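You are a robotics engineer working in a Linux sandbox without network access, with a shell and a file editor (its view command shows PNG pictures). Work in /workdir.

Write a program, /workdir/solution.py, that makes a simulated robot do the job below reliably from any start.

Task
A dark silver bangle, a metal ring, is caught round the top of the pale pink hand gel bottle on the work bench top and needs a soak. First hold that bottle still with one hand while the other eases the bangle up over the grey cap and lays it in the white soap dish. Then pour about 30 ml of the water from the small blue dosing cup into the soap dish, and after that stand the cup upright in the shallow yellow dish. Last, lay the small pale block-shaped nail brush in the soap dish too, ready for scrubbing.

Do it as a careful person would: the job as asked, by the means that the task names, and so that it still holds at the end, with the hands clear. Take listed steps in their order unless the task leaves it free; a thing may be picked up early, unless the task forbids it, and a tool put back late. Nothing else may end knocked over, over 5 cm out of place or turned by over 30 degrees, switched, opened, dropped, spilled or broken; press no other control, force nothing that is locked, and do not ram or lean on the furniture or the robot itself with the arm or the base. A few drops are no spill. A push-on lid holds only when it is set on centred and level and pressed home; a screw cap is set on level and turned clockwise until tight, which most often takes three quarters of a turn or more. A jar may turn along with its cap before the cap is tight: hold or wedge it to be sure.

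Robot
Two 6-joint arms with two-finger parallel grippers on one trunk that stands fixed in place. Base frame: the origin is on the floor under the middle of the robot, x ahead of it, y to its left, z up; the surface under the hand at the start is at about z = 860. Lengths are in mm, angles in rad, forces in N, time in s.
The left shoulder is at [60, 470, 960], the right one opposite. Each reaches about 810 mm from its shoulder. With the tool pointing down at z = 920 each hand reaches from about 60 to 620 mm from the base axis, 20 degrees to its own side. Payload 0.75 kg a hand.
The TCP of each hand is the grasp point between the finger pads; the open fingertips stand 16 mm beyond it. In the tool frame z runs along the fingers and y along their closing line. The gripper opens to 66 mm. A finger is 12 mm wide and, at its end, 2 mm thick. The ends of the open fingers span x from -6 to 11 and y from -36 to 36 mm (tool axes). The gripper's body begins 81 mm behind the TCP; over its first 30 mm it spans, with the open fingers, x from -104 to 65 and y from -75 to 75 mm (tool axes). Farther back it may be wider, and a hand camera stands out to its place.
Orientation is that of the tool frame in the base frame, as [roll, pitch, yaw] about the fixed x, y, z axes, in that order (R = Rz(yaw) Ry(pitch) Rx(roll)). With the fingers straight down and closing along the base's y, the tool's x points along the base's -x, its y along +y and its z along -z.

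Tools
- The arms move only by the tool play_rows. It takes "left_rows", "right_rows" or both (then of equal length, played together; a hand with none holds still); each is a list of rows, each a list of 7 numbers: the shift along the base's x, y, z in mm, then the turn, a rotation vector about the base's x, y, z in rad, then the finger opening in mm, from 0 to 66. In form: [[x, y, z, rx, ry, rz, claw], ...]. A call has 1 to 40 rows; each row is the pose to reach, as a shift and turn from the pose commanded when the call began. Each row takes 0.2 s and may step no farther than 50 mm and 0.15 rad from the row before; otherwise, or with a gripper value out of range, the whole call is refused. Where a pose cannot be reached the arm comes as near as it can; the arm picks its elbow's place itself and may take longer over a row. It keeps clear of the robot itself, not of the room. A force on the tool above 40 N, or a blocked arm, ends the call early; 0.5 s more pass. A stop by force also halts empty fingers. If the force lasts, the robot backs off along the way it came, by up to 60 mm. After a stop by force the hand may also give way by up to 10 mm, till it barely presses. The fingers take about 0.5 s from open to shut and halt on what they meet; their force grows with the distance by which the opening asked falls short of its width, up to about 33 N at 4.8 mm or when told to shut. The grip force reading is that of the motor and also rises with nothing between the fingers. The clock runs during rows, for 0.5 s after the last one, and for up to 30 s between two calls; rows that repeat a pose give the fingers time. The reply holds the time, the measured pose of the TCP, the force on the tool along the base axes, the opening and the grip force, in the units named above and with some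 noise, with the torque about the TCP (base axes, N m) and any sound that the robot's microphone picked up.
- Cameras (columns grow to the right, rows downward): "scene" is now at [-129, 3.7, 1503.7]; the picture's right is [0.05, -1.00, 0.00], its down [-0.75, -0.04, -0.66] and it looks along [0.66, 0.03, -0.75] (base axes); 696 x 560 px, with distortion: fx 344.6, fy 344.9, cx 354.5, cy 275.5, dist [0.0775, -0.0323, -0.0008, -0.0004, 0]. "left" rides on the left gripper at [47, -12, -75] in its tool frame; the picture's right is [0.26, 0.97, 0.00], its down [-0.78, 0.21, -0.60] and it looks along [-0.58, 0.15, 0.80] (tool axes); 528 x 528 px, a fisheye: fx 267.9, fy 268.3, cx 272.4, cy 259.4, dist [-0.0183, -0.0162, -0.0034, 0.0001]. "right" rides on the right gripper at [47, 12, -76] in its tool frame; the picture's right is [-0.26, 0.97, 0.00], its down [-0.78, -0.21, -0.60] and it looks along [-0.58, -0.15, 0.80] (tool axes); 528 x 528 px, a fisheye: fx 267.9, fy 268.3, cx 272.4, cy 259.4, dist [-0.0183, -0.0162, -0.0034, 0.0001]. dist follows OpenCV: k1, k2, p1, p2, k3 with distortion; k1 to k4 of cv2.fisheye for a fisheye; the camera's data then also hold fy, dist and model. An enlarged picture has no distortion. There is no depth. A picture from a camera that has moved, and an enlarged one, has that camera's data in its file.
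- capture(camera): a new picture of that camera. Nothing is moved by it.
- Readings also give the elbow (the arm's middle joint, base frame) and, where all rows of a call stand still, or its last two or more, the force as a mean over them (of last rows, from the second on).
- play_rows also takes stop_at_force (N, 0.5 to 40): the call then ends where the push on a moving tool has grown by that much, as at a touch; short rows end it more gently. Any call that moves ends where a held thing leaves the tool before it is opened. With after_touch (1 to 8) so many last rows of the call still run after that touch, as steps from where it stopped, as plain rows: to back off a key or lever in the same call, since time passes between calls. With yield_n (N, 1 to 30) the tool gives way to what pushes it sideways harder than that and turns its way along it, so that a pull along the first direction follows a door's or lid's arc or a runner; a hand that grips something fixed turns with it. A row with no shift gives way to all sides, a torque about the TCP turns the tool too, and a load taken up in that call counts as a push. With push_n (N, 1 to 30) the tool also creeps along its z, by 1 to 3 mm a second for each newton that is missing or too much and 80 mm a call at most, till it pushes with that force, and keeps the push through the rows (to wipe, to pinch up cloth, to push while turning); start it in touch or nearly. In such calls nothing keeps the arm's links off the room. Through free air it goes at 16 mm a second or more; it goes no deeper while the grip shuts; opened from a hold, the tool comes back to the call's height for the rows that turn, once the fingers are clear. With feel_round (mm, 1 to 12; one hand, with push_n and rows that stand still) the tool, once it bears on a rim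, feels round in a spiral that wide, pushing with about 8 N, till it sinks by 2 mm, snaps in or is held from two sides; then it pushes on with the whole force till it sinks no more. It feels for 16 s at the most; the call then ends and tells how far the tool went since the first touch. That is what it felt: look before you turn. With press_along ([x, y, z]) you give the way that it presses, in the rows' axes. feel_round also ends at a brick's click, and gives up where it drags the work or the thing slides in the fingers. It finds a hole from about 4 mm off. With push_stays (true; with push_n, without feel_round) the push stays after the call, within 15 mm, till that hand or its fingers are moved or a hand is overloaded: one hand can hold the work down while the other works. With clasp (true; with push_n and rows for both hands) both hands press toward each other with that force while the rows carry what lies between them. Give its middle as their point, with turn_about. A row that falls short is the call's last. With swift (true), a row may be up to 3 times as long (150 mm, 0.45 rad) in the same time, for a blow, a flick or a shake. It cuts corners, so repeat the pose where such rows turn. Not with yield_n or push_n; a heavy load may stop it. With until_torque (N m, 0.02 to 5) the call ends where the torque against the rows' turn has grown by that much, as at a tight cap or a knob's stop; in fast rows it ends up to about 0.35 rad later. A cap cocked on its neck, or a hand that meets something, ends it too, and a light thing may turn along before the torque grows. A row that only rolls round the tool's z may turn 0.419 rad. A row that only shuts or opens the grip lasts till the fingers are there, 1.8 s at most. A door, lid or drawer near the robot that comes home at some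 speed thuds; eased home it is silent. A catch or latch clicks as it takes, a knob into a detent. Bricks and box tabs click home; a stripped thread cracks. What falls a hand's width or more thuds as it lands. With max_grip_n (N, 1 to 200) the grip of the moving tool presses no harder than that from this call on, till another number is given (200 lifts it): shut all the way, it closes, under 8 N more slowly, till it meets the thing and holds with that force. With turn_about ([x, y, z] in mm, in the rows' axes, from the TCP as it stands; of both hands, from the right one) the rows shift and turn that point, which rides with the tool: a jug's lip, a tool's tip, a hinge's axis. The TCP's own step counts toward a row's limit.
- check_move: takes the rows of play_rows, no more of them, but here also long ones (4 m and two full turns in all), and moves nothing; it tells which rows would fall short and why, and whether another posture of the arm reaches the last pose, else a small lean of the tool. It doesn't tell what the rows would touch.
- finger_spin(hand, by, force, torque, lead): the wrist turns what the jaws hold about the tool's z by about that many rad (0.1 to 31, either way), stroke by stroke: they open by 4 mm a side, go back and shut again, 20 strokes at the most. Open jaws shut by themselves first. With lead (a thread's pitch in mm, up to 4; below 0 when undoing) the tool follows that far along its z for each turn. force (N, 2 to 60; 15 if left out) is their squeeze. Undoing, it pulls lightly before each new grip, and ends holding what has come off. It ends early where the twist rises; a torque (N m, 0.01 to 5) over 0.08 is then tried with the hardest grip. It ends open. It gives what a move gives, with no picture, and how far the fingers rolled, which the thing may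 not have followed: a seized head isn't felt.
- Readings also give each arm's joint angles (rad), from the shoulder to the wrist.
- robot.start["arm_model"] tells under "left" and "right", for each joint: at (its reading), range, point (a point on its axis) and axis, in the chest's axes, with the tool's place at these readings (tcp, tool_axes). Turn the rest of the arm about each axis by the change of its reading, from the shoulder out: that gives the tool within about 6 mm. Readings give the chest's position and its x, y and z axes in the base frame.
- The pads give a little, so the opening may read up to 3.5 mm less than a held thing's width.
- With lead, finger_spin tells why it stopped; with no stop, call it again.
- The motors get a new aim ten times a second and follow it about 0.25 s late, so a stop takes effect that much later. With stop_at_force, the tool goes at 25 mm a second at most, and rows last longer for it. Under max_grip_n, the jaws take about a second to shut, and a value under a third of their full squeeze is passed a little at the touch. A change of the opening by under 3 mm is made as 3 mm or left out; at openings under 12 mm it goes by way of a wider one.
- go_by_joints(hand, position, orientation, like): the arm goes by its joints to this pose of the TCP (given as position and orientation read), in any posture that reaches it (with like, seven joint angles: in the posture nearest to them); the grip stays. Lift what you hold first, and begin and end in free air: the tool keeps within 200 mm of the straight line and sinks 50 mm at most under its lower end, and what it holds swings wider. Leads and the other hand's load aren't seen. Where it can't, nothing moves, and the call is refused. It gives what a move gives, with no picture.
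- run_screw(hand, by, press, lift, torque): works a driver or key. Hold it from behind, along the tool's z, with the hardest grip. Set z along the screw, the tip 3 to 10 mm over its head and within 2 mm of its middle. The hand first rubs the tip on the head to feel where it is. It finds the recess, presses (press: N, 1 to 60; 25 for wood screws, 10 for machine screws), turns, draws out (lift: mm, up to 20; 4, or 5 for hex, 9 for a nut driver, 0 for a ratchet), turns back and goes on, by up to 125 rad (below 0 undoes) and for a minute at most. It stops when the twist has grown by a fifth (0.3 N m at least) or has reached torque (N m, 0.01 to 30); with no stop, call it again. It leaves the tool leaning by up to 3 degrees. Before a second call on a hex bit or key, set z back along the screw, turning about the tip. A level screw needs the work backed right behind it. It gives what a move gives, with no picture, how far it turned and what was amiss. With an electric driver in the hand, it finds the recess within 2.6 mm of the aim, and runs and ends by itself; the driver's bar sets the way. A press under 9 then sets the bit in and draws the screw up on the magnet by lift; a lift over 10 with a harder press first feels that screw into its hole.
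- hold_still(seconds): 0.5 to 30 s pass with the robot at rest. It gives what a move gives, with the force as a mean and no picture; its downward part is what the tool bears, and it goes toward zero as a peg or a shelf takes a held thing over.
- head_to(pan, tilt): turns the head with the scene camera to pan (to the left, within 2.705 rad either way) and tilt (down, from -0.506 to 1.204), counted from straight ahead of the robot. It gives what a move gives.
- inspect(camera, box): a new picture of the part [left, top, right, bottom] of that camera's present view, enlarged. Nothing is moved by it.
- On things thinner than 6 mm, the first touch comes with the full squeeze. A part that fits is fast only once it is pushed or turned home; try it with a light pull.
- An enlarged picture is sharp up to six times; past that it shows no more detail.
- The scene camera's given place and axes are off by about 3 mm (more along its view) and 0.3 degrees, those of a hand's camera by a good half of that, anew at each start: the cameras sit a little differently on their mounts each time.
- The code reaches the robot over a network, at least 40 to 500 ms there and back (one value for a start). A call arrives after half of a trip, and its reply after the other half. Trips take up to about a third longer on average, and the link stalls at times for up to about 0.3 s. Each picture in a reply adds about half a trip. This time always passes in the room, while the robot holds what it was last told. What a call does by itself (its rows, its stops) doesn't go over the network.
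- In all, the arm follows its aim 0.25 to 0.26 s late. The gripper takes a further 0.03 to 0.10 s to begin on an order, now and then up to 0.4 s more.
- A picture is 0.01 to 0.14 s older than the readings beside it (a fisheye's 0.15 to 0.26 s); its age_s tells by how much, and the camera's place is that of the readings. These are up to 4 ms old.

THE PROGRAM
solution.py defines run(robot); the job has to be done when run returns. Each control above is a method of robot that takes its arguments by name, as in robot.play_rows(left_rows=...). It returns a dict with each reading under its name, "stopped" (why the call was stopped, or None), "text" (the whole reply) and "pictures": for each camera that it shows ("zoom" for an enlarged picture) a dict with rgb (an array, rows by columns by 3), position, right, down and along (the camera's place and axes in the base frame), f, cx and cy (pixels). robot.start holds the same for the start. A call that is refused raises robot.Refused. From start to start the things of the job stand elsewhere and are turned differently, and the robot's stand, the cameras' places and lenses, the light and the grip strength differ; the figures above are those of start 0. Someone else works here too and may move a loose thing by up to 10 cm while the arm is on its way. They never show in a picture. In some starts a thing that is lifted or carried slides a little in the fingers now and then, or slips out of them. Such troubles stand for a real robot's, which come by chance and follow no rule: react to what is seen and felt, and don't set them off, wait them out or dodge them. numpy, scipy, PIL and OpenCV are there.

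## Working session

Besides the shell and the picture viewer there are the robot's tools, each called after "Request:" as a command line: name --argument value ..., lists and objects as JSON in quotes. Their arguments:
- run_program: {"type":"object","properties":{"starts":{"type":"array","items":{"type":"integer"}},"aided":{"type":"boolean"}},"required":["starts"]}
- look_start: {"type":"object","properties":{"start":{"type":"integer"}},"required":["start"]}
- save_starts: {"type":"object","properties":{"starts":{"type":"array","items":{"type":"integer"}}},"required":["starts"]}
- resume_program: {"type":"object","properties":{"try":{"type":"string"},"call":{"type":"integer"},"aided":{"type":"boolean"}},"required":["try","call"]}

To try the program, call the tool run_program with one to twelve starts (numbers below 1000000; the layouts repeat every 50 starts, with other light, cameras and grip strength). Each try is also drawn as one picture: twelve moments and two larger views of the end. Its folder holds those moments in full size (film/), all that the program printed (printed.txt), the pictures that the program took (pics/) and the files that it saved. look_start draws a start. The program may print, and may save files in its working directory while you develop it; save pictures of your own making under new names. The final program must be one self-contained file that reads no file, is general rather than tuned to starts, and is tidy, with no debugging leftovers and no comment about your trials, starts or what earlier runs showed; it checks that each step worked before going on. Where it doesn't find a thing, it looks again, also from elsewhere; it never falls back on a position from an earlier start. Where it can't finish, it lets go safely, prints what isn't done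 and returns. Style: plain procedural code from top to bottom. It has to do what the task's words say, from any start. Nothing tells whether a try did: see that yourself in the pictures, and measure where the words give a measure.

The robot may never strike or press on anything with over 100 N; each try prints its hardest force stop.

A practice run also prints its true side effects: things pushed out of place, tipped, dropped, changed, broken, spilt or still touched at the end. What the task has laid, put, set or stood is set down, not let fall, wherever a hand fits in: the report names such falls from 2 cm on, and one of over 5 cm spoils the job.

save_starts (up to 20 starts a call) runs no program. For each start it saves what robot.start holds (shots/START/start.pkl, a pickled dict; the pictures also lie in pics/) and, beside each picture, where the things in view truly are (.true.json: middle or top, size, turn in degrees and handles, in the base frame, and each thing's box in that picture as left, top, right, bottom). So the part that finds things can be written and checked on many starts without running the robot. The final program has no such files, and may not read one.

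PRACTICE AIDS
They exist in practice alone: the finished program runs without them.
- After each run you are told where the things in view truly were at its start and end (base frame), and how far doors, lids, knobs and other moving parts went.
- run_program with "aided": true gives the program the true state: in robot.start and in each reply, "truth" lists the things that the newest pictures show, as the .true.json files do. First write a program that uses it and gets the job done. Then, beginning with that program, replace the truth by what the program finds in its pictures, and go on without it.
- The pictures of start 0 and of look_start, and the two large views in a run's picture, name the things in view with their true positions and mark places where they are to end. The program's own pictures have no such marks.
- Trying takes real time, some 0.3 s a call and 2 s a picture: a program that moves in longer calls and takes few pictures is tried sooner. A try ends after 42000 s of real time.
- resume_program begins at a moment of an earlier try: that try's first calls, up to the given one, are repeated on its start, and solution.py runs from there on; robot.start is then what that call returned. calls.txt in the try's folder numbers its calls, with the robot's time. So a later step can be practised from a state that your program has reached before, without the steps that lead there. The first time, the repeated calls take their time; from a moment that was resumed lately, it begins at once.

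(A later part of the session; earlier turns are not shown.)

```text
75 DROPPED over [496.3 -65.7 865. ]
80 TRUE {'name': 'nail brush', 'centre': [507.0, -89.0, 866.0], 'size': [50.0, 24.0, 13.0], 'yaw': -154.0, 'tilt': 180, 'foot_top_z': [860.0, 873.0]}
94 Setback the right hand does not see the brush where it was
103 TRUE {'name': 'nail brush', 'centre': [507.0, -89.0, 866.0], 'size': [50.0, 24.0, 13.0], 'yaw': -154.0, 'tilt': 180, 'foot_top_z': [860.0, 873.0]}

start 265: the program ran to its end; ended at 85 s after 45 calls; force stops 0; side effects: flosspick was dropped, not set down; picture: runs/015_start265/film.png
truly, at the start (base frame, mm): hand gel bottle middle [440.0, -200.0, 926.0], turned 90.0 degrees; silver bangle middle [440.0, -200.0, 955.0], turned 90.0 degrees; soap dish top [440.0, -30.0, 865.0], turned 90.0 degrees; dosing cup middle [454.0, 223.0, 888.0], turned -149.0 degrees; soap dish middle [440.0, -30.0, 883.0], turned 90.0 degrees; coin dish top [306.0, 5.0, 863.0], turned -148.0 degrees; nail brush middle [301.0, -163.0, 866.0], turned -90.0 degrees; hand gel bottle cap middle [440.0, -200.0, 988.0], turned 90.0 degrees; coin dish middle [306.0, 5.0, 870.0], turned -148.0 degrees; rechargeable battery middle [550.0, -220.0, 885.0], turned 90.0 degrees; rechargeable battery middle [570.0, -170.0, 885.0], turned 90.0 degrees; rechargeable battery middle [570.0, -270.0, 885.0], turned 90.0 degrees; rechargeable battery middle [550.0, -320.0, 885.0], turned 90.0 degrees; measuring jug middle [600.0, 50.0, 932.0], turned -170.0 degrees; folded glasses middle [560.0, 240.0, 881.0], turned -98.0 degrees; rechargeable battery middle [570.0, -370.0, 885.0], turned 90.0 degrees
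truly, at the end (base frame, mm): 
truly, parts that move: alarm test button slides from 0 (shut) to 3 (open) mm: -0 at the start, -0 to -0 on the way, -0 at the end; alarm battery cover turns from 0 (shut) to 165 (open) degrees: 165 at the start, 165 to 165 on the way, 165 at the end; dental drawer slides from 0 (shut) to 350 (open) mm: 0 at the start, 0 to 0 on the way, 0 at the end
8 TRUE {'name': 'nail brush', 'centre': [301.0, -163.0, 866.0], 'size': [50.0, 24.0, 13.0], 'yaw': -90.0, 'tilt': 0, 'foot_top_z': [860.0, 873.0]}
42 DROPPED over [ 379.4 -134.3  865. ]
47 TRUE {'name': 'nail brush', 'centre': [381.0, -141.0, 866.0], 'size': [50.0, 24.0, 13.0], 'yaw': -84.0, 'tilt': 0, 'foot_top_z': [860.0, 873.0]}
80 DROPPED over [ 323.8 -213.2  865. ]
84 TRUE None

start 266: the program ran to its end; ended at 153 s after 67 calls; force stops 1, the hardest at 40 N; side effects: flosspick was dropped, not set down; picture: runs/015_start266/film.png
truly, at the start (base frame, mm): hand gel bottle middle [490.0, -150.0, 926.0], turned 90.0 degrees; silver bangle middle [490.0, -150.0, 955.0], turned 90.0 degrees; soap dish top [490.0, 20.0, 865.0], turned 90.0 degrees; dosing cup middle [489.0, 166.0, 888.0], turned 123.0 degrees; soap dish middle [490.0, 20.0, 883.0], turned 90.0 degrees; coin dish top [353.0, 116.0, 863.0], turned -85.0 degrees; nail brush middle [322.0, -154.0, 866.0], turned 4.0 degrees; coin dish middle [353.0, 116.0, 870.0], turned -85.0 degrees; hand gel bottle cap middle [490.0, -150.0, 988.0], turned 90.0 degrees; soda cup middle [620.0, -740.0, 900.0], turned 90.0 degrees; travel pot middle [610.0, -645.0, 892.0], turned 90.0 degrees; refill pot middle [630.0, -560.0, 900.0], turned 90.0 degrees; measuring jug middle [650.0, 100.0, 932.0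], turned -170.0 degrees; folded glasses middle [610.0, 290.0, 881.0], turned -98.0 degrees
truly, at the end (base frame, mm): hand gel bottle middle [490.0, -150.0, 926.0], turned 90.0 degrees; silver bangle middle [490.0, -150.0, 955.0], turned 90.0 degrees; soap dish top [490.0, 20.0, 865.0], turned 90.0 degrees; dosing cup middle [489.0, 166.0, 888.0], turned 123.0 degrees; soap dish middle [490.0, 20.0, 883.0], turned 90.0 degrees; coin dish top [353.0, 116.0, 863.0], turned -85.0 degrees; nail brush middle [413.0, 38.0, 866.0], turned 21.0 degrees; hand gel bottle cap middle [490.0, -150.0, 988.0], turned 90.0 degrees; alarm test button middle [653.0, -412.0, 937.0], slid to -0.0 (shut 0.0, open 3.0); refill pot middle [630.0, -560.0, 900.0], turned 90.0 degrees; travel pot middle [610.0, -645.0, 892.0], turned 90.0 degrees; carbon monoxide alarm middle [651.0, -431.0, 899.0], turned -100.0 degrees; rechargeable battery middle [620.0, -320.0, 885.0], turned 90.0 degrees; alarm battery cover middle [707.0, -489.0, 965.0], turned to 165.0 degrees (shut 0.0, open 165.0); folded glasses middle [610.0, 290.0, 881.0], turned -98.0 degrees
truly, parts that move: alarm test button slides from 0 (shut) to 3 (open) mm: -0 at the start, -0 to -0 on the way, -0 at the end; alarm battery cover turns from 0 (shut) to 165 (open) degrees: 165 at the start, 165 to 165 on the way, 165 at the end; dental drawer slides from 0 (shut) to 350 (open) mm: 0 at the start, 0 to 0 on the way, 0 at the end
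8 TRUE {'name': 'nail brush', 'centre': [322.0, -154.0, 866.0], 'size': [50.0, 24.0, 13.0], 'yaw': 4.0, 'tilt': 0, 'foot_top_z': [860.0, 873.0]}
39 Setback the right arm was stopped: stopped in row 3 (right hand): the force on the tool passed its limit at 40 N (the readings are from after the stop); the commanded pose is now the measured one
47 TRUE {'name': 'nail brush', 'centre': [322.0, -154.0, 866.0], 'size': [50.0, 24.0, 13.0], 'yaw': 4.0, 'tilt': 0, 'foot_top_z': [860.0, 873.0]}
75 DROPPED over [402.6  10.1 865. ]
80 TRUE {'name': 'nail brush', 'centre': [391.0, -12.0, 866.0], 'size': [50.0, 24.0, 13.0], 'yaw': 3.0, 'tilt': 0, 'foot_top_z': [860.0, 873.0]}
114 DROPPED over [400.7  -1.1 865. ]
122 TRUE {'name': 'nail brush', 'centre': [413.0, 38.0, 866.0], 'size': [50.0, 24.0, 13.0], 'yaw': 21.0, 'tilt': 180, 'foot_top_z': [860.0, 873.0]}
142 Setback the right hand does not see the brush where it was
152 TRUE {'name': 'nail brush', 'centre': [413.0, 38.0, 866.0], 'size': [50.0, 24.0, 13.0], 'yaw': 21.0, 'tilt': 180, 'foot_top_z': [860.0, 873.0]}
```

```bash
cd /workdir; for s in 257 259 260 264 266; do echo == $s; grep -B7 -A1 STOPPED runs/015_start$s/log.txt | cut -c1-190 | sed 's/_run\/\|_main\///g'; done; echo; echo ALL final moves; for s in runs/015_*; do grep -B1 "CLAW.*grip" $s/log.txt | grep move | sed 's/.*move//' | cut -c1-150; done
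```

```text
== 257
 96.8 #48    err l [-7.1 -0.3 14.3] [-3.2  2.6  2.5] joints [-0.7 -0.  -0.   3.3 -0.6  1.6] cart [-3.3  4.6 14.6]
100.3 #49 move take_brush l to [341.3  88.1  50.4] miss(tool) [ 5.4  1.4 -0.7] 0.4deg w 41.4 F [ 1.7 -2.1  6.3]
100.3 #50 FIT 13 take_brush/look brush match 0.75 d [ 1.4 -3.2  7.7] rot [ 7.1  6.4 -0.5] search 21
100.3 #50    err l [-8.5  5.7  7.5] [-4.7  1.   4.3] joints [-0.8 -0.1 -0.1  3.4 -0.8  1.4] cart [-7.3  9.8  6.3]
102.2 #51 move take_brush/settle l to [341.3  88.1  50.4] miss(tool) [0.2 1.  0.2] 0.6deg w 41.4 F [-10.2  15.1  -2.4]
104.0 #52 move take_brush l to [346.2  82.7  16.2] miss(tool) [ 0.6 -0.5 -7.2] 0.4deg w 41.8 F [-13.3  18.   10.9]
105.3 #53 move take_brush/settle l to [346.2  82.7  16.2] miss(tool) [-0.1 -0.3 -7.2] 0.6deg w 41.4 F [-19.6  24.8  20.5]
106.4 #54 STOPPED stopped in row 3 (left hand): the force on the tool passed its limit at 40 N (the readings are from after the stop); the commanded pose is now the measured one
106.4 #54 PRINT Setback the left arm was stopped: stopped in row 3 (left hand): the force on the tool passed its limit at 40 N (the readings are from after the stop); the commanded pose is n
== 259
 70.8 #31 move take_brush r to [300.  -81.2  49.7] miss(tool) [ 1.7 -7.8 -2.5] 0.5deg w 41.6 F [2.7 1.4 7. ]
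 70.8 #32 FIT 10 take_brush/look brush match 0.82 d [ 3.6 -5.1  4.8] rot [-0.6 -2.3 -1.4] search 21
 70.8 #32    err r [ 2.4 -1.5  7.7] [-0.9 -0.4  3.3] joints [ 0.  -0.1 -0.1  1.3  0.6  2.2] cart [-0.8  2.1  6.4]
 73.1 #33 move take_brush/settle r to [300.  -81.2  49.7] miss(tool) [1.5 1.  1.1] 0.4deg w 41.6 F [ -8.9 -11.9   0.2]
 74.9 #34 move take_brush r to [300.  -81.2  14.7] miss(tool) [-0.8  0.6 -8.9] 0.7deg w 40.3 F [ 3.7  4.9 20.3]
 76.3 #35 move take_brush/settle r to [300.  -81.2  14.7] miss(tool) [-1.   1.7 -9. ] 1.0deg w 42.5 F [-0.2 -4.8 25.8]
 77.7 #36 move take_brush/settle r to [300.  -81.2  14.7] miss(tool) [-1.   2.2 -8.9] 1.1deg w 43.0 F [ -2.6 -10.5  35.4]
 79.0 #37 STOPPED stopped in row 3 (right hand): the force on the tool passed its limit at 42 N (the readings are from after the stop); the commanded pose is now the measured one
 79.0 #37 PRINT Setback the right arm was stopped: stopped in row 3 (right hand): the force on the tool passed its limit at 42 N (the readings are from after the stop); the commanded pose is
== 260
 66.5 #31    err l [ 4.6  1.1 10.9] [ 0.4 -0.3  0.8] joints [ 0.1  0.1  0.1 -1.2  0.2  0.6] cart [ 2.4 -1.4 12.2]
 71.0 #32 move take_brush l to [325.3 120.5  49.7] miss(tool) [ 1.2 -6.3 -0. ] 0.7deg w 42.1 F [ 1.4 -1.7  5.4]
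 71.0 #33 FIT 10 take_brush/look brush match 0.62 d [ 1.1 -2.9  5.8] rot [ 0.5 -0.1 -1.6] search 21
 71.0 #33    err l [3.1 4.7 5.9] [-0.2 -0.3  0.8] joints [ 0.   0.2  0.1 -0.9  0.1  0.9] cart [1.6 2.2 7.5]
 73.7 #34 move take_brush/settle l to [325.3 120.5  49.7] miss(tool) [3.4 0.  0.5] 0.1deg w 42.1 F [-6.5  9.7  0.3]
 75.7 #35 move take_brush l to [325.3 120.5  14.7] miss(tool) [ 0.6 -1.  -9.4] 0.5deg w 43.2 F [ 4.7 -2.4 22.7]
 77.1 #36 move take_brush/settle l to [325.3 120.5  14.7] miss(tool) [ 0.6 -0.5 -9.4] 0.7deg w 44.2 F [-6.8 10.6 31.6]
 78.4 #37 STOPPED stopped in row 3 (left hand): the force on the tool passed its limit at 40 N (the readings are from after the stop); the commanded pose is now the measured one
 78.4 #37 PRINT Setback the left arm was stopped: stopped in row 3 (left hand): the force on the tool passed its limit at 40 N (the readings are from after the stop); the commanded pose is n
== 264
  7.8 #11 plan take_brush/lookout r cost 32.1 az 21 lean 24 reach 558
 27.7 #12 move take_brush/travel r to [ 483.2 -104.6  200. ] miss(tool) [ 5.3  3.2 10.5] 1.1deg w 42.0 F [-17.6 -16.2  -7.8]
 27.7 #13 FIT 6 take_brush/look brush match 0.98 d [ 2.1 -8.5  1.3] rot [-3.7  2.2 -0.5] search 45
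 27.7 #13    err r [-2.9  2.9 -2.2] [ 1.7 -0.2  0. ] joints [-0.1  0.   0.  -0.9 -0.8 -0.4] cart [-2.  -1.6 -2.5]
 32.7 #14 move take_brush r to [536.7 -77.4  53.4] miss(tool) [-24.4  -4.9 -44.1] 6.3deg w 42.1 F [-13.8 -11.2  23.1]
 32.7 #15 FIT 7 take_brush/look brush match 0.99 d [ 0.9  2.3 -4.5] rot [-1.8  1.  -0.1] search 22
 32.7 #15    err r [-3.1 -0.1  1.6] [ 2.3 -0.2 -0.1] joints [ 0.1 -0.1 -0.  -1.3 -0.9 -0.3] cart [-3.3 -3.9  0.2]
 34.9 #16 STOPPED stopped in row 4 (right hand): the force on the tool passed its limit at 40 N (the readings are from after the stop); the commanded pose is now the measured one
 34.9 #16 PRINT Setback the right arm was stopped: stopped in row 4 (right hand): the force on the tool passed its limit at 40 N (the readings are from after the stop); the commanded pose is
== 266
 31.8 #14 move take_brush r to [ 315.1 -154.5   50.4] miss(tool) [ 1.2 -2.  -3.7] 0.6deg w 42.0 F [1.6 1.1 7.3]
 31.8 #15 FIT 7 take_brush/look brush match 0.95 d [ 3.3 -8.5 -3. ] rot [ 2.7 -2.  -3.7] search 22
 31.8 #15    err r [4.2 5.  4.6] [-3.1 -3.1  7.3] joints [-1.  -0.1 -0.1  4.1 -0.1  4. ] cart [-1.   6.   2.2]
 33.9 #16 move take_brush/settle r to [ 315.1 -154.5   50.4] miss(tool) [2.1 0.3 0.1] 0.2deg w 42.0 F [ 8.6 13.4 -1.2]
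 35.8 #17 move take_brush r to [ 322.4 -154.    16.2] miss(tool) [ 0.9 -0.1 -4.6] 0.4deg w 41.6 F [-1.2  2.6 17.1]
 37.0 #18 move take_brush/settle r to [ 322.4 -154.    16.2] miss(tool) [ 0.7  0.2 -4.6] 0.6deg w 41.4 F [-19.5 -18.   18.5]
 38.3 #19 move take_brush/settle r to [ 322.4 -154.    16.2] miss(tool) [ 0.4  1.2 -4.4] 0.5deg w 40.5 F [-21.4 -22.9  22.6]
 39.4 #20 STOPPED stopped in row 3 (right hand): the force on the tool passed its limit at 40 N (the readings are from after the stop); the commanded pose is now the measured one
 39.4 #20 PRINT Setback the right arm was stopped: stopped in row 3 (right hand): the force on the tool passed its limit at 40 N (the readings are from after the stop); the commanded pose is

ALL final moves
 take_brush r to [318.6 -64.6  14.6] miss(tool) [-0.2 -1.3 -1.9] 0.5deg w 41.5 F [ 0.5  5.5 13.1]
 take_brush/settle l to [445.8 -45.6  19.5] miss(tool) [-0.8  0.8 -2.2] 0.3deg w 66.1 F [-16.5  23.7   1.5]
 take_brush/settle l to [462.6  -2.7  19. ] miss(tool) [-1.6 -0.7 -5.3] 0.4deg w 42.3 F [ 1.1 -0.5 22.1]
 take_brush r to [ 345.3 -124.3   16.9] miss(tool) [ 0.   0.4 -1.5] 0.3deg w 42.2 F [ -9.5 -10.6   6. ]
 take_brush r to [ 359.3 -296.3   16.9] miss(tool) [ 0.2 -1.1 -2.2] 0.6deg w 41.8 F [-4.7  0.5 18.9]
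 take_brush r to [ 351.3 -269.9   16.2] miss(tool) [ 0.2 -0.5 -2.1] 0.2deg w 42.7 F [-0.6  0.6 13.4]
 take_brush r to [ 315.6 -211.9   16.9] miss(tool) [ 0.2 -1.  -2.4] 0.5deg w 41.6 F [-4.5 -2.9 17.7]
 take_brush/settle r to [ 432.8 -199.1   16.8] miss(tool) [-1.5  2.1 -1.9] 0.6deg w 42.5 F [-10.6  -8.1   5.3]
 take_brush r to [ 325.9 -250.    16.9] miss(tool) [-0.8  0.1 -2.6] 0.4deg w 42.4 F [-0.5 -7.1 16.9]
 take_brush r to [ 327.6 -244.    16.9] miss(tool) [-0.9 -0.4 -1.9] 0.3deg w 42.1 F [-0.5 -5.8 17.4]
 take_brush/settle r to [ 468.5 -277.3   18.3] miss(tool) [-0.6 -0.5 -2.7] 0.3deg w 43.6 F [-17.8  -9.6  11.3]
 take_brush r to [ 339.  -144.    19.8] miss(tool) [-1.3 -0.6 -2.4] 0.5deg w 41.6 F [-10.7 -11.    9.9]
 take_brush r to [ 432.5 -302.6   16.9] miss(tool) [-1.8 -0.5 -1.5] 0.7deg w 42.4 F [-15.4  -7.8   9.9]
 take_brush r to [ 390.9 -170.1   16.8] miss(tool) [-0.6 -0.3 -2.8] 0.5deg w 41.8 F [-11.7 -12.    7.9]
 take_brush l to [323.  -34.4  13.8] miss(tool) [-1.8 -0.5  0.3] 0.1deg w 42.0 F [-8.4 16.6  2.2]
 take_brush r to [381.3 -30.9  16.9] miss(tool) [-1.6  0.8 -1.5] 0.4deg w 42.2 F [ -9.7 -13.2   4.7]
 take_brush r to [370.5 -77.6  16.9] miss(tool) [ 0.4  1.  -2.5] 0.4deg w 42.0 F [-7.  -8.8  7.6]
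 take_brush/settle r to [ 365.7 -132.4   18.4] miss(tool) [-0.5  0.4 -2.7] 0.5deg w 42.7 F [-14.7 -18.7  12.7]
 take_brush r to [312.3 -45.3  14.7] miss(tool) [-0.2 -1.5 -1. ] 0.2deg w 42.0 F [4.1 5.5 5.9]
 take_brush r to [ 354.2 -134.3   13.8] miss(tool) [-0.2 -0.8 -1.1] 0.4deg w 41.2 F [-2.5  1.3 13.1]
 take_brush r to [379.3  37.4  12.4] miss(tool) [-0.3  0.2 -1.7] 0.5deg w 41.7 F [ -7.2 -14.4   5. ]
 take_brush r to [ 342.3 -146.9   16.2] miss(tool) [ 1.1 -0.9 -0.2] 0.4deg w 42.2 F [ 0.5  2.4 14.1]
 take_brush r to [ 326.4 -138.3   14.7] miss(tool) [-1.2  0.5 -0.2] 0.3deg w 41.7 F [ 6.7  7.5 11.8]
 take_brush l to [348.1 -99.2  15.4] miss(tool) [-0.4 -0.6 -2.7] 0.3deg w 42.0 F [-13.9  24.    0.6]
 take_brush r to [447.1  -1.1  18.4] miss(tool) [ 1.2  0.5 -0.2] 0.4deg w 42.0 F [4.8 4.5 7.9]
 take_brush r to [318.2 -64.   14.7] miss(tool) [ 0.5  0.8 -0.7] 0.3deg w 42.0 F [2.3 3.8 5.9]
 take_brush r to [ 383.  -262.2   16.9] miss(tool) [-0.3 -0.1 -2.4] 0.4deg w 42.0 F [-11.4  -7.9   6.9]
 take_brush r to [ 326.2 -136.7   16.2] miss(tool) [ 0.4 -0.  -1.5] 0.3deg w 42.3 F [ 0.8  0.9 11. ]
 take_brush l to [270.1 -87.   13.8] miss(tool) [-0.5 -0.5 -2.9] 0.3deg w 42.5 F [-6.2 17.   5.2]
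 take_brush l to [366.3  18.9  16.2] miss(tool) [ 2.4  0.2 -1.9] 0.4deg w 42.2 F [-4.9  6.   7.6]
 take_brush r to [ 306.9 -100.9   14.7] miss(tool) [ 0.8  0.7 -1.7] 0.5deg w 41.8 F [ 1.7  3.1 10.1]
 take_brush/settle l to [ 336.5 -125.    13.9] miss(tool) [ 1.  -1.8 -1.8] 0.3deg w 42.1 F [-12.9  24.    2.1]
 take_brush/settle r to [536.7 -77.4  18.4] miss(tool) [-1.9 -0.2 -2.5] 0.3deg w 41.7 F [-21.5 -19.3   6.2]
 take_brush r to [ 301.  -159.3   14.7] miss(tool) [-0.1 -0.8 -1.1] 0.3deg w 41.8 F [ 4.1  2.9 11.7]
 take_brush/settle r to [ 379.6 -141.5   17.7] miss(tool) [ 0.2  0.1 -3.5] 0.6deg w 42.3 F [-9.1 -6.3 15.9]
 take_brush r to [ 322.4 -154.    16.2] miss(tool) [ 1.3 -0.1 -2.7] 0.3deg w 42.1 F [-2.9 -1.7  8.7]
 take_brush l to [381.2 -12.5  13.8] miss(tool) [ 1.7  0.4 -2.1] 0.5deg w 42.0 F [-2.8  2.7  3.8]
```

```bash
cd /workdir; echo 264; sed -n 1,40p runs/015_start264/log.txt | grep -v "   err" | cut -c1-200; echo 164; sed -n '/lay_brush\/take_brush/,$p' runs/012_start164/log.txt | grep -v "   err" | cut -c1-190 | head -24; grep THINGS runs/012_start164/log.txt | tail -2
```

```text
264
  4.9 #2 move survey/park/travel l to [300. 480. 290.] miss(tool) [-1.4  2.4 -3.4] 1.1deg w 66.0 F [ -8.7  -2.3 -10.3]
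  7.8 #3 move survey/park/travel r to [ 300. -480.  290.] miss(tool) [-0.6  0.7 -1.8] 0.9deg w 66.0 F [-0.1 -1.3 -9. ]
  7.8 #5 FIT 0 survey/find/seen_from_head/placed bottle match 0.81 d [ 5.9 -0.9  0. ] rot [-0.  0. -0.] search 27
  7.8 #6 FIT 1 survey/find/seen_from_head/placed soap dish match 0.64 d [-1.  -2.1  0. ] rot [-0.  -0.  -4.6] search 27
  7.8 #7 FIT 2 survey/find/seen_on_bottle bangle match 0.68 d [0.1 0.2 0.3] rot [-0.2  0.6  0. ] search 0
  7.8 #8 FIT 3 survey/find/seen_from_head/placed cup match 0.82 d [ 1.7 -0.8  0. ] rot [-0. -0.  0.] search 27
  7.8 #9 FIT 4 survey/find/seen_from_head/placed yellow dish match 0.63 d [ 1.5 -0.8  0. ] rot [ 0.  -0.   2.7] search 27
  7.8 #10 FIT 5 survey/find/seen_from_head/placed brush match 0.86 d [-1.  -0.6  0. ] rot [-0. -0.  0.] search 27
  7.8 #10 THINGS {'bottle': [482, -155, 0], 'soap dish': [417, -26, 0], 'bangle': [482, -155, 96], 'cup': [464, 87, 0], 'yellow dish': [432, 241, 0], 'brush': [531, -83, 0]}
  7.8 #11 PRINT TRUE {'name': 'nail brush', 'centre': [540.0, -77.0, 866.0], 'size': [50.0, 24.0, 13.0], 'yaw': -140.0, 'tilt': 0, 'foot_top_z': [860.0, 873.0]}
  7.8 #11 plan take_brush r width 24 az 21 lean 24
  7.8 #11 plan take_brush/lookout r cost 32.1 az 21 lean 24 reach 558
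 27.7 #12 move take_brush/travel r to [ 483.2 -104.6  200. ] miss(tool) [ 5.3  3.2 10.5] 1.1deg w 42.0 F [-17.6 -16.2  -7.8]
 27.7 #13 FIT 6 take_brush/look brush match 0.98 d [ 2.1 -8.5  1.3] rot [-3.7  2.2 -0.5] search 45
 32.7 #14 move take_brush r to [536.7 -77.4  53.4] miss(tool) [-24.4  -4.9 -44.1] 6.3deg w 42.1 F [-13.8 -11.2  23.1]
 32.7 #15 FIT 7 take_brush/look brush match 0.99 d [ 0.9  2.3 -4.5] rot [-1.8  1.  -0.1] search 22
 34.9 #16 STOPPED stopped in row 4 (right hand): the force on the tool passed its limit at 40 N (the readings are from after the stop); the commanded pose is now the measured one
 34.9 #16 PRINT Setback the right arm was stopped: stopped in row 4 (right hand): the force on the tool passed its limit at 40 N (the readings are from after the stop); the commanded pose is now the m
 36.6 #17 CLAW release r 54.0 None -> 54.0 grip 0.1
 38.1 #18 move release r to [522.9 -84.3 144.8] miss(tool) [ 1.3 -0.4  0.9] 0.6deg w 54.0 F [20.8 19.   3.3]
 38.1 #18 plan park/rise r cost 0.3 az 24 lean 30 reach 549
 39.6 #19 move park/rise r to [ 501.4 -106.3  200. ] miss(tool) [-0.3  0.7  0.6] 0.5deg w 54.0 F [-1.3 -0.8 -9.5]
 43.5 #20 move park/travel r to [ 300. -480.  290.] miss(tool) [ -0.5  -0.5 -14.5] 1.2deg w 54.0 F [ -2.1   2.2 -10. ]
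 43.5 #21 PRINT TRUE {'name': 'nail brush', 'centre': [540.0, -77.0, 866.0], 'size': [50.0, 24.0, 13.0], 'yaw': -140.0, 'tilt': 0, 'foot_top_z': [860.0, 873.0]}
 43.5 #21 plan take_brush r width 24 az 21 lean 24
 43.5 #21 plan take_brush/lookout r cost 32.1 az 21 lean 24 reach 558
 54.5 #22 move take_brush/travel r to [ 483.2 -104.6  200. ] miss(tool) [ 6.4  1.4 13.5] 1.4deg w 42.0 F [-17.  -18.2 -10.6]
 54.5 #23 FIT 8 take_brush/look brush match 0.99 d [ 2.2 -0.3 -1.2] rot [-2.2  0.5 -0.3] search 27
 58.3 #24 move take_brush r to [536.7 -77.4  53.4] miss(tool) [ 3.7 -1.4 -3.4] 0.4deg w 42.0 F [-18.2 -15.2   0.3]
 58.3 #25 FIT 9 take_brush/look brush match 0.97 d [-2.4 -1.1 -0.1] rot [ 2.4 -0.9  0.7] search 21
 61.0 #26 move take_brush r to [536.7 -77.4  18.4] miss(tool) [-0.8 -0.7 -2.9] 0.3deg w 41.5 F [ 3.6  3.7 13.4]
 62.3 #27 move take_brush/settle r to [536.7 -77.4  18.4] miss(tool) [-1.9 -0.2 -2.5] 0.3deg w 41.7 F [-21.5 -19.3   6.2]
 64.2 #28 CLAW take_brush/take/grip r 0.0 15 -> 23.4 grip 13.5
 65.9 #29 move take_brush r to [536.7 -77.4  53.4] miss(tool) [ 4.  -2.1  8.4] 0.8deg w 23.4 F [-3.1 -2.8 -9.7]
 65.9 #30 HOLD 10 take_brush brush matches 0.18>0.90 d [ 0.3  4.  -1.3] rot [ 4.1 -1.6  7.5] w 23.4
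 65.9 #30 plan rise r cost 16.1 az 20 lean 24 reach 552
164
156.2 #93 plan lay_brush/take_brush r width 24 az -10 lean 19
156.2 #93 plan lay_brush/take_brush/lookout r cost 17.5 az -10 lean 19 reach 584
169.0 #94 move lay_brush/take_brush/travel r to [ 407.  -271.1  250. ] miss(tool) [0.1 0.6 4.1] 1.9deg w 42.1 F [-13.3  -8.8  -9.9]
173.3 #95 move lay_brush/take_brush/travel r to [487.7 -79.1 200. ] miss(tool) [-3.4 -4.1  6.1] 2.3deg w 42.1 F [-17.3 -20.6  -9.2]
173.3 #96 FIT 55 lay_brush/take_brush/look brush match 0.97 d [2.6 0.9 4.2] rot [-2.5  1.3 -0. ] search 34
176.1 #97 move lay_brush/take_brush r to [517.3 -74.6  54.8] miss(tool) [-4.8 -0.4  1. ] 0.3deg w 42.1 F [-23.7 -23.4  -4.5]
176.1 #98 FIT 56 lay_brush/take_brush/look brush match 0.96 d [ 0.4 -1.9 -4.3] rot [-0.3  0.7 -0.1] search 21
178.2 #99 move lay_brush/take_brush r to [528.6 -76.6  21.8] miss(tool) [ 1.3 -2.6 -3.5] 0.6deg w 42.1 F [6.2 8.6 5.8]
179.4 #100 move lay_brush/take_brush/settle r to [528.6 -76.6  21.8] miss(tool) [-0.7 -1.7 -1. ] 0.5deg w 42.1 F [-23.9 -22.7  -1.1]
181.0 #101 CLAW lay_brush/take_brush/take/grip r 0.0 15 -> 21.8 grip 13.8
182.7 #102 move lay_brush/take_brush r to [517.3 -74.6  54.8] miss(tool) [ 3.4  1.2 -2.9] 0.2deg w 17.2 F [21.7 22.6  1.2]
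182.7 #103 HOLD 57 lay_brush/take_brush brush matches 0.53>0.98 d [ 0.  -0.2  4.7] rot [-14.2   0.9  -2.9] w 17.2
182.7 #103 plan lay_brush/lay_in_soap_dish/rise r cost 14.1 az -10 lean 19 reach 582
185.1 #104 move lay_brush/lay_in_soap_dish/rise r to [420.1 -73.6 200. ] miss(tool) [ 3.  -1.1  2.5] 0.8deg w 17.2 F [ -1.3  -3.4 -10.6]
185.1 #104 plan lay_brush/lay_in_soap_dish/plan r cost 2.4 az 21 lean 16 reach 551
185.1 #104 plan lay_brush/lay_in_soap_dish/lookout r cost 0.9 az 21 lean 16 reach 551
187.5 #105 move lay_brush/lay_in_soap_dish/travel r to [363.4 -57.5 200. ] miss(tool) [-1.   1.  -3.5] 1.0deg w 17.2 F [12.8 19.4  6.7]
187.5 #106 HOLD 58 lay_brush/lay_in_soap_dish/look brush matches 0.87>0.95 d [0.2 1.1 0.3] rot [-5.4  2.8 -1.2] w 17.2
187.5 #106 FIT 59 lay_brush/lay_in_soap_dish/look soap dish match 0.98 d [-3.  -1.8  7.1] rot [-3.5 -0.   0.5] search 23
190.5 #107 move lay_brush/lay_in_soap_dish r to [413.2 -24.   83.7] miss(tool) [-2.6  0.5  4.4] 0.5deg w 17.2 F [-14.4 -18.3  -3.1]
190.5 #108 HOLD 60 lay_brush/lay_in_soap_dish/look brush matches 0.88>0.86 kept w 17.2
190.5 #108 FIT 61 lay_brush/lay_in_soap_dish/look soap dish match 0.92 d [-0.5  0.3 -1.8] rot [-4.6  5.5  2.2] search 20
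190.5 #108 plan lay_brush/lay_in_soap_dish/plan r cost 1.2 az 66 lean 16 reach 546
193.8 #109 move lay_brush/lay_in_soap_dish r to [415.3 -25.   84.3] miss(tool) [ 0.5 -0.7 -0.5] 0.7deg w 17.2 F [19.3 22.3  2.7]
156.2 #93 THINGS {'bottle': [490, -147, 0], 'soap dish': [422, -20, 0], 'yellow dish': [437, 246, 0], 'brush': [536, -75, 0], 'bangle': [422, -20, 12], 'cup': [440, 245, 3]}
209.7 #120 THINGS {'bottle': [490, -147, 0], 'soap dish': [422, -20, 0], 'yellow dish': [437, 246, 0], 'bangle': [422, -20, 12], 'cup': [440, 245, 3], 'brush': [422, -20, 16]}
```

View /workdir/runs/015_start264/film.png

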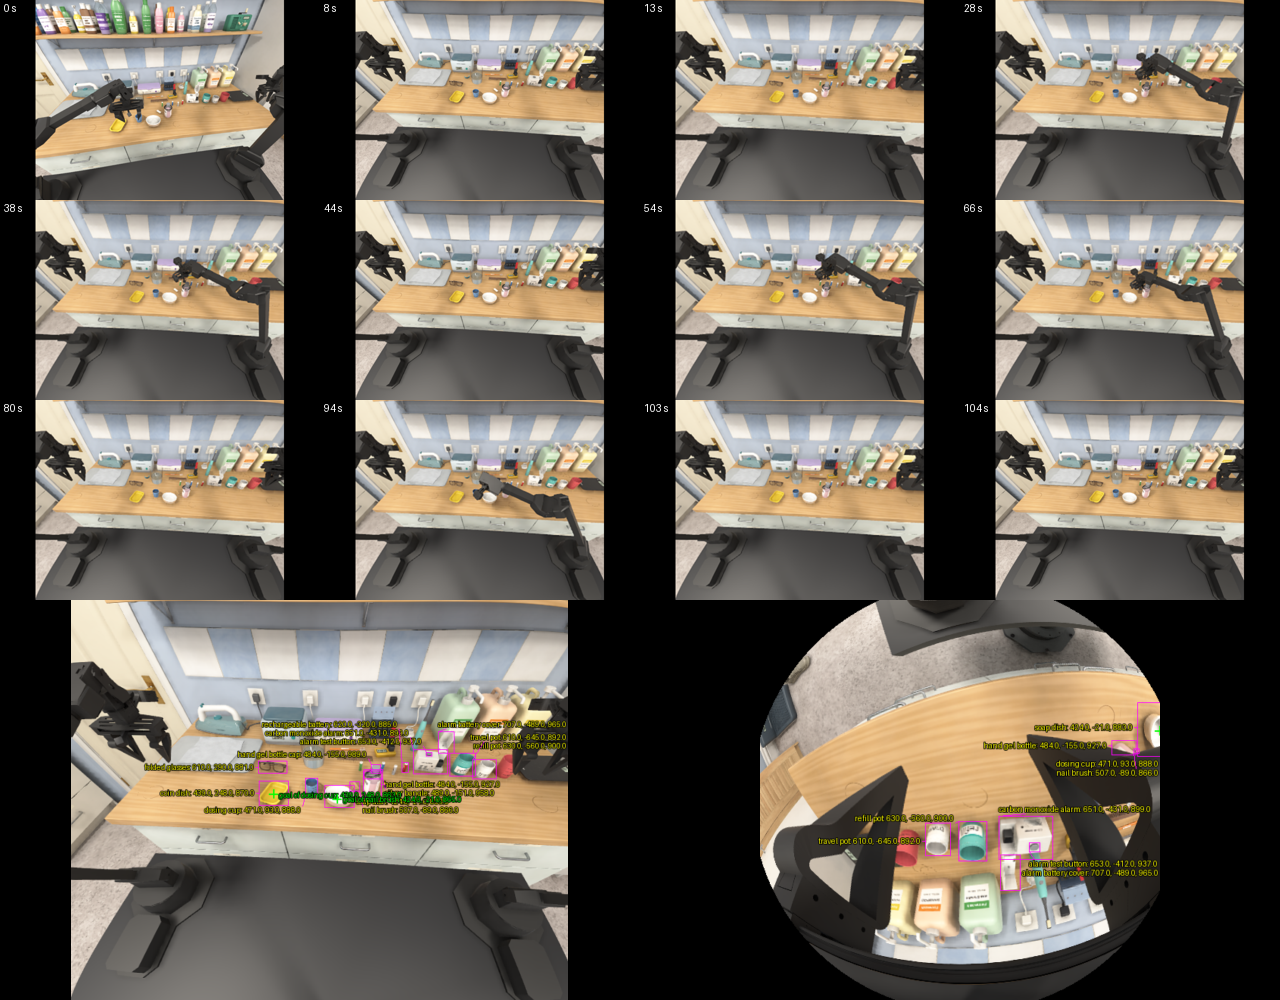

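```bash
cd /workdir; cat > /tmp/st.py <<'E'
import glob,re,numpy as np,collections
np.set_printoptions(suppress=True,precision=1,linewidth=200)
big=[];S=collections.defaultdict(list)
for f in sorted(glob.glob('/workdir/runs/01[1235]_*/log.txt')):
    prev=None;n=0
    for l in open(f):
        m=re.match(r'\s*([\d.]+) #(\d+) move (\S+) (\w) to \[(.*?)\] miss\(tool\) \[(.*?)\] ([\d.]+)deg.* F \[(.*?)\]',l)
        if not m:
            if ' err ' in l: prev=None
            continue
        miss=np.array(m[6].split(),float); ph=m[3]; F=np.array(m[8].split(),float)
        big.append((np.linalg.norm(miss),f[14:26],ph,miss,m[7]))
        if ph.endswith('settle'):
            n+=1
            if prev is not None:
                prog=1-miss@prev/(prev@prev); S[ph.split('/')[-2]].append((prog,n))
                if prog<0.4: print(f[14:26],ph,n,prev,miss,F)
        else: n=0
        prev=miss
for k,a in S.items(): a=np.array(a); print(k,len(a),np.round(np.percentile(a[:,0],[0,10,50,90]),2).tolist(),np.bincount(a[:,1].astype(int)))
for b in sorted(big,key=lambda b:-b[0])[:25]: print('%.0f'%b[0],*b[1:])
E
python /tmp/st.py; grep -h HOLD runs/015_*/log.txt | cut -c1-130 | sed 's/.*matches//' | head -40; sed -n '/^12[0-9]/,$p' runs/015_start250/log.txt | grep -v "   err" | cut -c1-190
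```

```text
011_start106 soak_bangle/lay_in_soap_dish/settle 1 [-12.2   6.6 -10.9] [-12.6   6.9 -10.6] [-15.8  17.4  14.3]
011_start113 lay_brush/take_brush/settle 1 [-0.1  0.6 -1.9] [-0.1  0.4 -2. ] [-8.3 -9.1  7.6]
011_start113 lay_brush/take_brush/settle 2 [-0.1  0.4 -2. ] [-0.   0.1 -2. ] [ 2.5  3.4 18.2]
011_start113 lay_brush/take_brush/settle 3 [-0.   0.1 -2. ] [ 0.1  0.1 -2. ] [ 1.8  2.3 18. ]
011_start140 lay_brush/take_brush/settle 1 [ 1.5  1.8 -2.4] [-0.7  1.7 -2.1] [-19.1 -14.1   0.8]
011_start140 lay_brush/take_brush/settle 2 [-0.7  1.7 -2.1] [-0.9  0.9 -2.1] [-22.5 -18.1   1.3]
011_start140 lay_brush/take_brush/settle 3 [-0.9  0.9 -2.1] [-0.8  0.9 -1.9] [ 6.2 10.5 10.6]
012_start163 soak_bangle/ease_off_bottle/settle 2 [-1.2 -1.7  1.2] [ 0.1 -1.5  0.9] [  8.8 -17.6  -6.5]
013_start227 soak_bangle/ease_off_bottle/settle 1 [ 0.4  0.7 -1.6] [ 0.1  1.7 -0.6] [-7.  15.   3.6]
015_start250 take_brush/settle 1 [-0.9 -0.6 -5.9] [-1.3 -0.8 -5.7] [-13.1  15.8   6.7]
015_start250 take_brush/settle 2 [-1.3 -0.8 -5.7] [-1.4 -1.  -5.3] [-23.   25.5  10.2]
015_start250 take_brush/settle 3 [-1.4 -1.  -5.3] [-1.6 -0.7 -5.3] [ 1.1 -0.5 22.1]
015_start251 take_brush/settle 1 [-0.8  1.8 -2.6] [-1.5  2.1 -1.9] [-10.6  -8.1   5.3]
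015_start252 take_brush/settle 1 [-0.2  1.6 -3.2] [-0.6 -0.5 -2.7] [-17.8  -9.6  11.3]
015_start253 take_brush/settle 1 [ 0.4  0.4 -3.1] [-0.5  0.4 -2.7] [-14.7 -18.7  12.7]
015_start257 take_brush/settle 1 [ 0.6 -0.5 -7.2] [-0.1 -0.3 -7.2] [-19.6  24.8  20.5]
015_start259 take_brush/settle 1 [-0.8  0.6 -8.9] [-1.   1.7 -9. ] [-0.2 -4.8 25.8]
015_start259 take_brush/settle 2 [-1.   1.7 -9. ] [-1.   2.2 -8.9] [ -2.6 -10.5  35.4]
015_start260 take_brush/settle 1 [-0.1 -0.5 -3. ] [ 1.  -1.8 -1.8] [-12.9  24.    2.1]
015_start260 take_brush/settle 1 [ 0.6 -1.  -9.4] [ 0.6 -0.5 -9.4] [-6.8 10.6 31.6]
015_start264 take_brush/settle 1 [-0.8 -0.7 -2.9] [-1.9 -0.2 -2.5] [-21.5 -19.3   6.2]
015_start265 take_brush/settle 1 [ 0.3 -0.  -3.4] [ 0.3  0.2 -3.4] [ 4.7 10.2 17.8]
015_start265 take_brush/settle 2 [ 0.3  0.2 -3.4] [ 0.3  0.1 -3.4] [ 3.7  8.1 19.3]
015_start265 take_brush/settle 3 [ 0.3  0.1 -3.4] [ 0.2  0.1 -3.5] [-9.1 -6.3 15.9]
015_start266 take_brush/settle 1 [ 0.9 -0.1 -4.6] [ 0.7  0.2 -4.6] [-19.5 -18.   18.5]
015_start266 take_brush/settle 2 [ 0.7  0.2 -4.6] [ 0.4  1.2 -4.4] [-21.4 -22.9  22.6]
lay_in_soap_dish 9 [-0.01, 0.5, 1.04, 1.46] [0 9]
take_cup 3 [0.82, 0.89, 1.15, 1.16] [0 3]
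take_brush 30 [-0.03, -0.0, 0.06, 0.96] [ 0 20  6  4]
ease_off_bottle 7 [0.32, 0.36, 0.67, 0.97] [0 6 1]
hold_bottle 1 [0.9, 0.9, 0.9, 0.9] [0 1]
52 015_start250 travel [ 48.  -20.3   3.3] 0.3
51 015_start264 take_brush [-24.4  -4.9 -44.1] 6.3
31 015_start266 travel [ 16.7 -19.8  17.4] 0.5
31 015_start250 travel [-27.4  11.2   8.3] 0.2
30 011_start106 soak_bangle/lay_in_soap_dish/release [ 22.5 -10.4  17.2] 4.0
28 015_start250 take_brush [12.3  2.7 25.1] 3.2
25 012_start187 pour_water/pour [-20.1  -1.2 -15. ] 2.7
25 011_start128 pour_water/pour [-18.6  -0.4 -16. ] 2.8
22 012_start187 pour_water/measure_held_water/rise [14.6  0.5 16.2] 1.8
20 011_start113 pour_water/pour [-16.1   0.8 -11.1] 3.0
19 011_start137 pour_water/pour [-16.1   2.1 -10.6] 2.9
19 011_start140 soak_bangle/ease_off_bottle/travel [  1.9 -17.6   7.9] 2.4
19 011_start108 pour_water/pour [-14.5  -0.2 -12.3] 2.8
19 012_start156 pour_water/pour [-14.4   1.  -12.1] 2.7
19 011_start121 pour_water/pour [-14.1   0.4 -12.3] 2.6
19 011_start137 pour_water/measure_held_water/rise [14.2 -1.8 12. ] 1.5
18 011_start128 pour_water/measure_held_water/rise [12.3  3.2 13. ] 1.4
18 012_start169 pour_water/pour [-14.    0.8 -11.5] 2.7
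18 011_start138 lay_brush/survey/park/travel [  0.   -3.5 -17.7] 0.9
18 012_start187 soak_bangle/survey/park/travel [  0.5   2.  -17.9] 1.7
18 011_start106 soak_bangle/lay_in_soap_dish/settle [-12.6   6.9 -10.6] 1.9
18 011_start137 pour_water/measure_held_water/travel [-15.    7.8  -5.4] 1.9
18 011_start106 soak_bangle/lay_in_soap_dish [-12.2   6.6 -10.9] 2.0
18 011_start137 soak_bangle/survey/park/travel [  1.9   2.3 -17.3] 1.2
17 011_start121 pour_water/measure_held_water/rise [10.8  2.1 13.6] 1.7
 0.87>0.93 kept w 23.2
 0.63>0.99 d [-0.  -0.4  0.4] rot [-0.4 -5.6 -0.5] w 49.3
 0.08>0.46 kept w 23.5
 0.48>0.94 d [-1.1  1.   2.9] rot [-0.5 -3.6 -0.2] w 23.1
 0.22>0.93 d [-0.9 -4.1  2.3] rot [-0.4 -4.1  0.3] w 23.1
 0.27>0.91 d [-0.7 -4.3  1.6] rot [ 0.3 -3.3 -0.3] w 23.1
 0.33>0.95 d [-2.2 -3.8  2.8] rot [-0.2 -4.7 -0. ] w 23.1
 0.10>0.95 d [ 3.   4.3 -6.3] rot [-6.7  0.3 -7.8] w 23.3
 0.55>0.94 d [-2.9  0.7  3.7] rot [-1.5 -4.2 -0.8] w 23.2
 0.64>0.96 d [-2.6 -1.2  4.1] rot [-1.6 -4.5 -0.9] w 23.2
 0.32>0.93 d [-1.1 -3.9  1.4] rot [-0.8  1.1 -0.5] w 23.3
 0.67>0.89 d [-0.7 -1.5  2.2] rot [ 0.  -4.2 -0.7] w 23.6
 0.75>0.97 d [0.5 0.1 0.7] rot [-0.4 -4.1 -0.7] w 23.2
 0.46>0.96 d [-1.4 -0.9  0.9] rot [2.2 1.3 1.2] w 23.1
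 0.28>0.95 d [-4.4 -0.4  2.1] rot [-8.7 -1.6 -2.6] w 23.1
 0.59>0.96 d [-0.4  0.7  1.7] rot [-0.6 -3.1  0.1] w 23.1
 0.75>0.98 d [-1.5 -0.9  1.9] rot [-0.1 -4.  -0.1] w 23.1
 0.41>0.93 d [-3.1  1.3  2.8] rot [ 0.7 -4.  -0.3] w 23.3
 0.03>0.96 d [ 1.3 -3.4  3.2] rot [ 0.2 -3.2 -0. ] w 23.2
 0.32>0.94 d [-0.6 -4.4 -0.5] rot [-0.9 -7.  -0.7] w 23.2
 0.09>0.99 d [1.1 0.4 2.7] rot [-4.4  1.1  6.9] w 23.2
 0.47>0.94 d [-1.1 -1.3  4.3] rot [-0.3 -4.5  0.3] w 23.2
 0.57>0.97 d [-0.3 -1.4  4.3] rot [-2.5 -6.1 -1.2] w 23.2
 0.66>0.99 d [-1.4  0.4  0.4] rot [ 1.2 -0.8  0.8] w 23.4
 0.46>0.97 d [-0.2 -1.8  3.8] rot [-1.9 -3.1  1. ] w 23.4
 0.59>0.95 d [0.1 0.2 2.9] rot [-0.3 -2.9 -0.7] w 23.1
 0.67>0.98 d [-0.6 -0.4  1.4] rot [-0.6 -3.8 -0.3] w 23.1
 0.19>0.95 d [ 1.  -3.   1.9] rot [-0.6 -4.6 -0.4] w 23.1
 0.40>0.94 d [ 1.6 -0.4  1.4] rot [4.4 5.8 2.6] w 23.3
 0.52>0.98 d [-1.7  2.4  2.1] rot [ 0.  -2.   0.5] w 22.9
 0.86>0.93 kept w 23.0
 0.88>0.96 d [ 0.3 -0.2 -0.1] rot [-0.3 -4.1  0.9] w 23.2
 0.18>0.90 d [ 0.3  4.  -1.3] rot [ 4.1 -1.6  7.5] w 23.4
 0.39>0.94 d [ 0.1 -2.9  1.3] rot [-0.5 -2.4 -0.1] w 23.2
 0.21>0.98 d [-0.1 -6.  -0.1] rot [-0.8 -2.7 -0.1] w 23.2
 0.68>0.95 d [-0.5 -0.6  0.3] rot [ 1.  -2.1  0.6] w 23.1
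 0.81>0.95 d [0.3 0.8 0.3] rot [5.3 2.1 1.8] w 23.2
121.1 #55 move park/rise l to [381.4  87.  200. ] miss(tool) [-3.4 -0.7 -2.9] 0.2deg w 53.9 F [ 15.9 -17.3   4.7]
124.7 #56 move park/travel l to [300. 480. 290.] miss(tool) [  1.3   2.  -10.3] 1.1deg w 53.9 F [ 2.9 -1.3 -6.7]
124.7 #57 PRINT TRUE {'name': 'nail brush', 'centre': [461.0, -5.0, 866.0], 'size': [50.0, 24.0, 13.0], 'yaw': 168.0, 'tilt': 0, 'foot_top_z': [860.0, 873.0]}
124.7 #57 plan take_brush l width 24 az -67 lean 16
124.7 #57 plan take_brush/lookout l cost 2.6 az -67 lean 16 reach 582
136.2 #58 move take_brush/travel l to [428.6  57.7 200. ] miss(tool) [ 4.1  1.7 10.9] 1.4deg w 42.3 F [-19.5  20.6 -10.1]
136.2 #59 FIT 14 take_brush/look brush match 0.71 d [-4.2  1.2  0.2] rot [0.7 1.1 0.1] search 39
140.2 #60 move take_brush l to [459.    6.   52.8] miss(tool) [2.2 1.5 2.6] 0.5deg w 42.3 F [-18.1  20.8  -1.9]
140.2 #61 FIT 15 take_brush/look brush match 0.60 d [-2.9  3.1  6.3] rot [ 0.  -0.8  0.6] search 22
142.1 #62 move take_brush/settle l to [459.    6.   52.8] miss(tool) [ 1.2 -1.2  1.3] 0.4deg w 42.3 F [ 20.1 -21.9  -0.3]
143.8 #63 move take_brush l to [462.6  -2.7  19. ] miss(tool) [-0.9 -0.6 -5.9] 0.6deg w 42.3 F [-19.7  22.    3.6]
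145.0 #64 move take_brush/settle l to [462.6  -2.7  19. ] miss(tool) [-1.3 -0.8 -5.7] 0.6deg w 42.3 F [-13.1  15.8   6.7]
146.3 #65 move take_brush/settle l to [462.6  -2.7  19. ] miss(tool) [-1.4 -1.  -5.3] 0.5deg w 42.6 F [-23.   25.5  10.2]
147.5 #66 move take_brush/settle l to [462.6  -2.7  19. ] miss(tool) [-1.6 -0.7 -5.3] 0.4deg w 42.3 F [ 1.1 -0.5 22.1]
149.6 #67 CLAW take_brush/take/grip l 0.0 15 -> 23.8 grip 13.1
151.7 #68 move take_brush l to [459.    6.   52.8] miss(tool) [12.3  2.7 25.1] 3.2deg w 23.5 F [ 0.6 -0.8 -9. ]
151.7 #69 HOLD 16 take_brush brush matches 0.08>0.46 kept w 23.5
151.7 #69 plan rise l cost 32.4 az -73 lean 13 reach 578
155.1 #70 STOPPED stopped in row 6 (left hand): the held thing left the tool; the commanded pose is now the measured one
155.1 #70 PRINT Setback the brush has slipped out of the fingers
155.1 #70 plan park/rise l cost 1.5 az -72 lean 14 reach 566
156.8 #71 move park/rise l to [386.  141.2 200. ] miss(tool) [ 2.4 -1.  13.7] 1.3deg w 0.0 F [ 15.2 -14.9   6.4]
160.3 #72 move park/travel l to [300. 480. 290.] miss(tool) [ -3.3   2.1 -10.4] 1.0deg w 0.0 F [ 1.9 -1.6 -7.4]
160.3 #73 PRINT TRUE {'name': 'nail brush', 'centre': [467.0, 84.0, 866.0], 'size': [50.0, 24.0, 13.0], 'yaw': 124.0, 'tilt': 180, 'foot_top_z': [860.0, 873.0]}
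```

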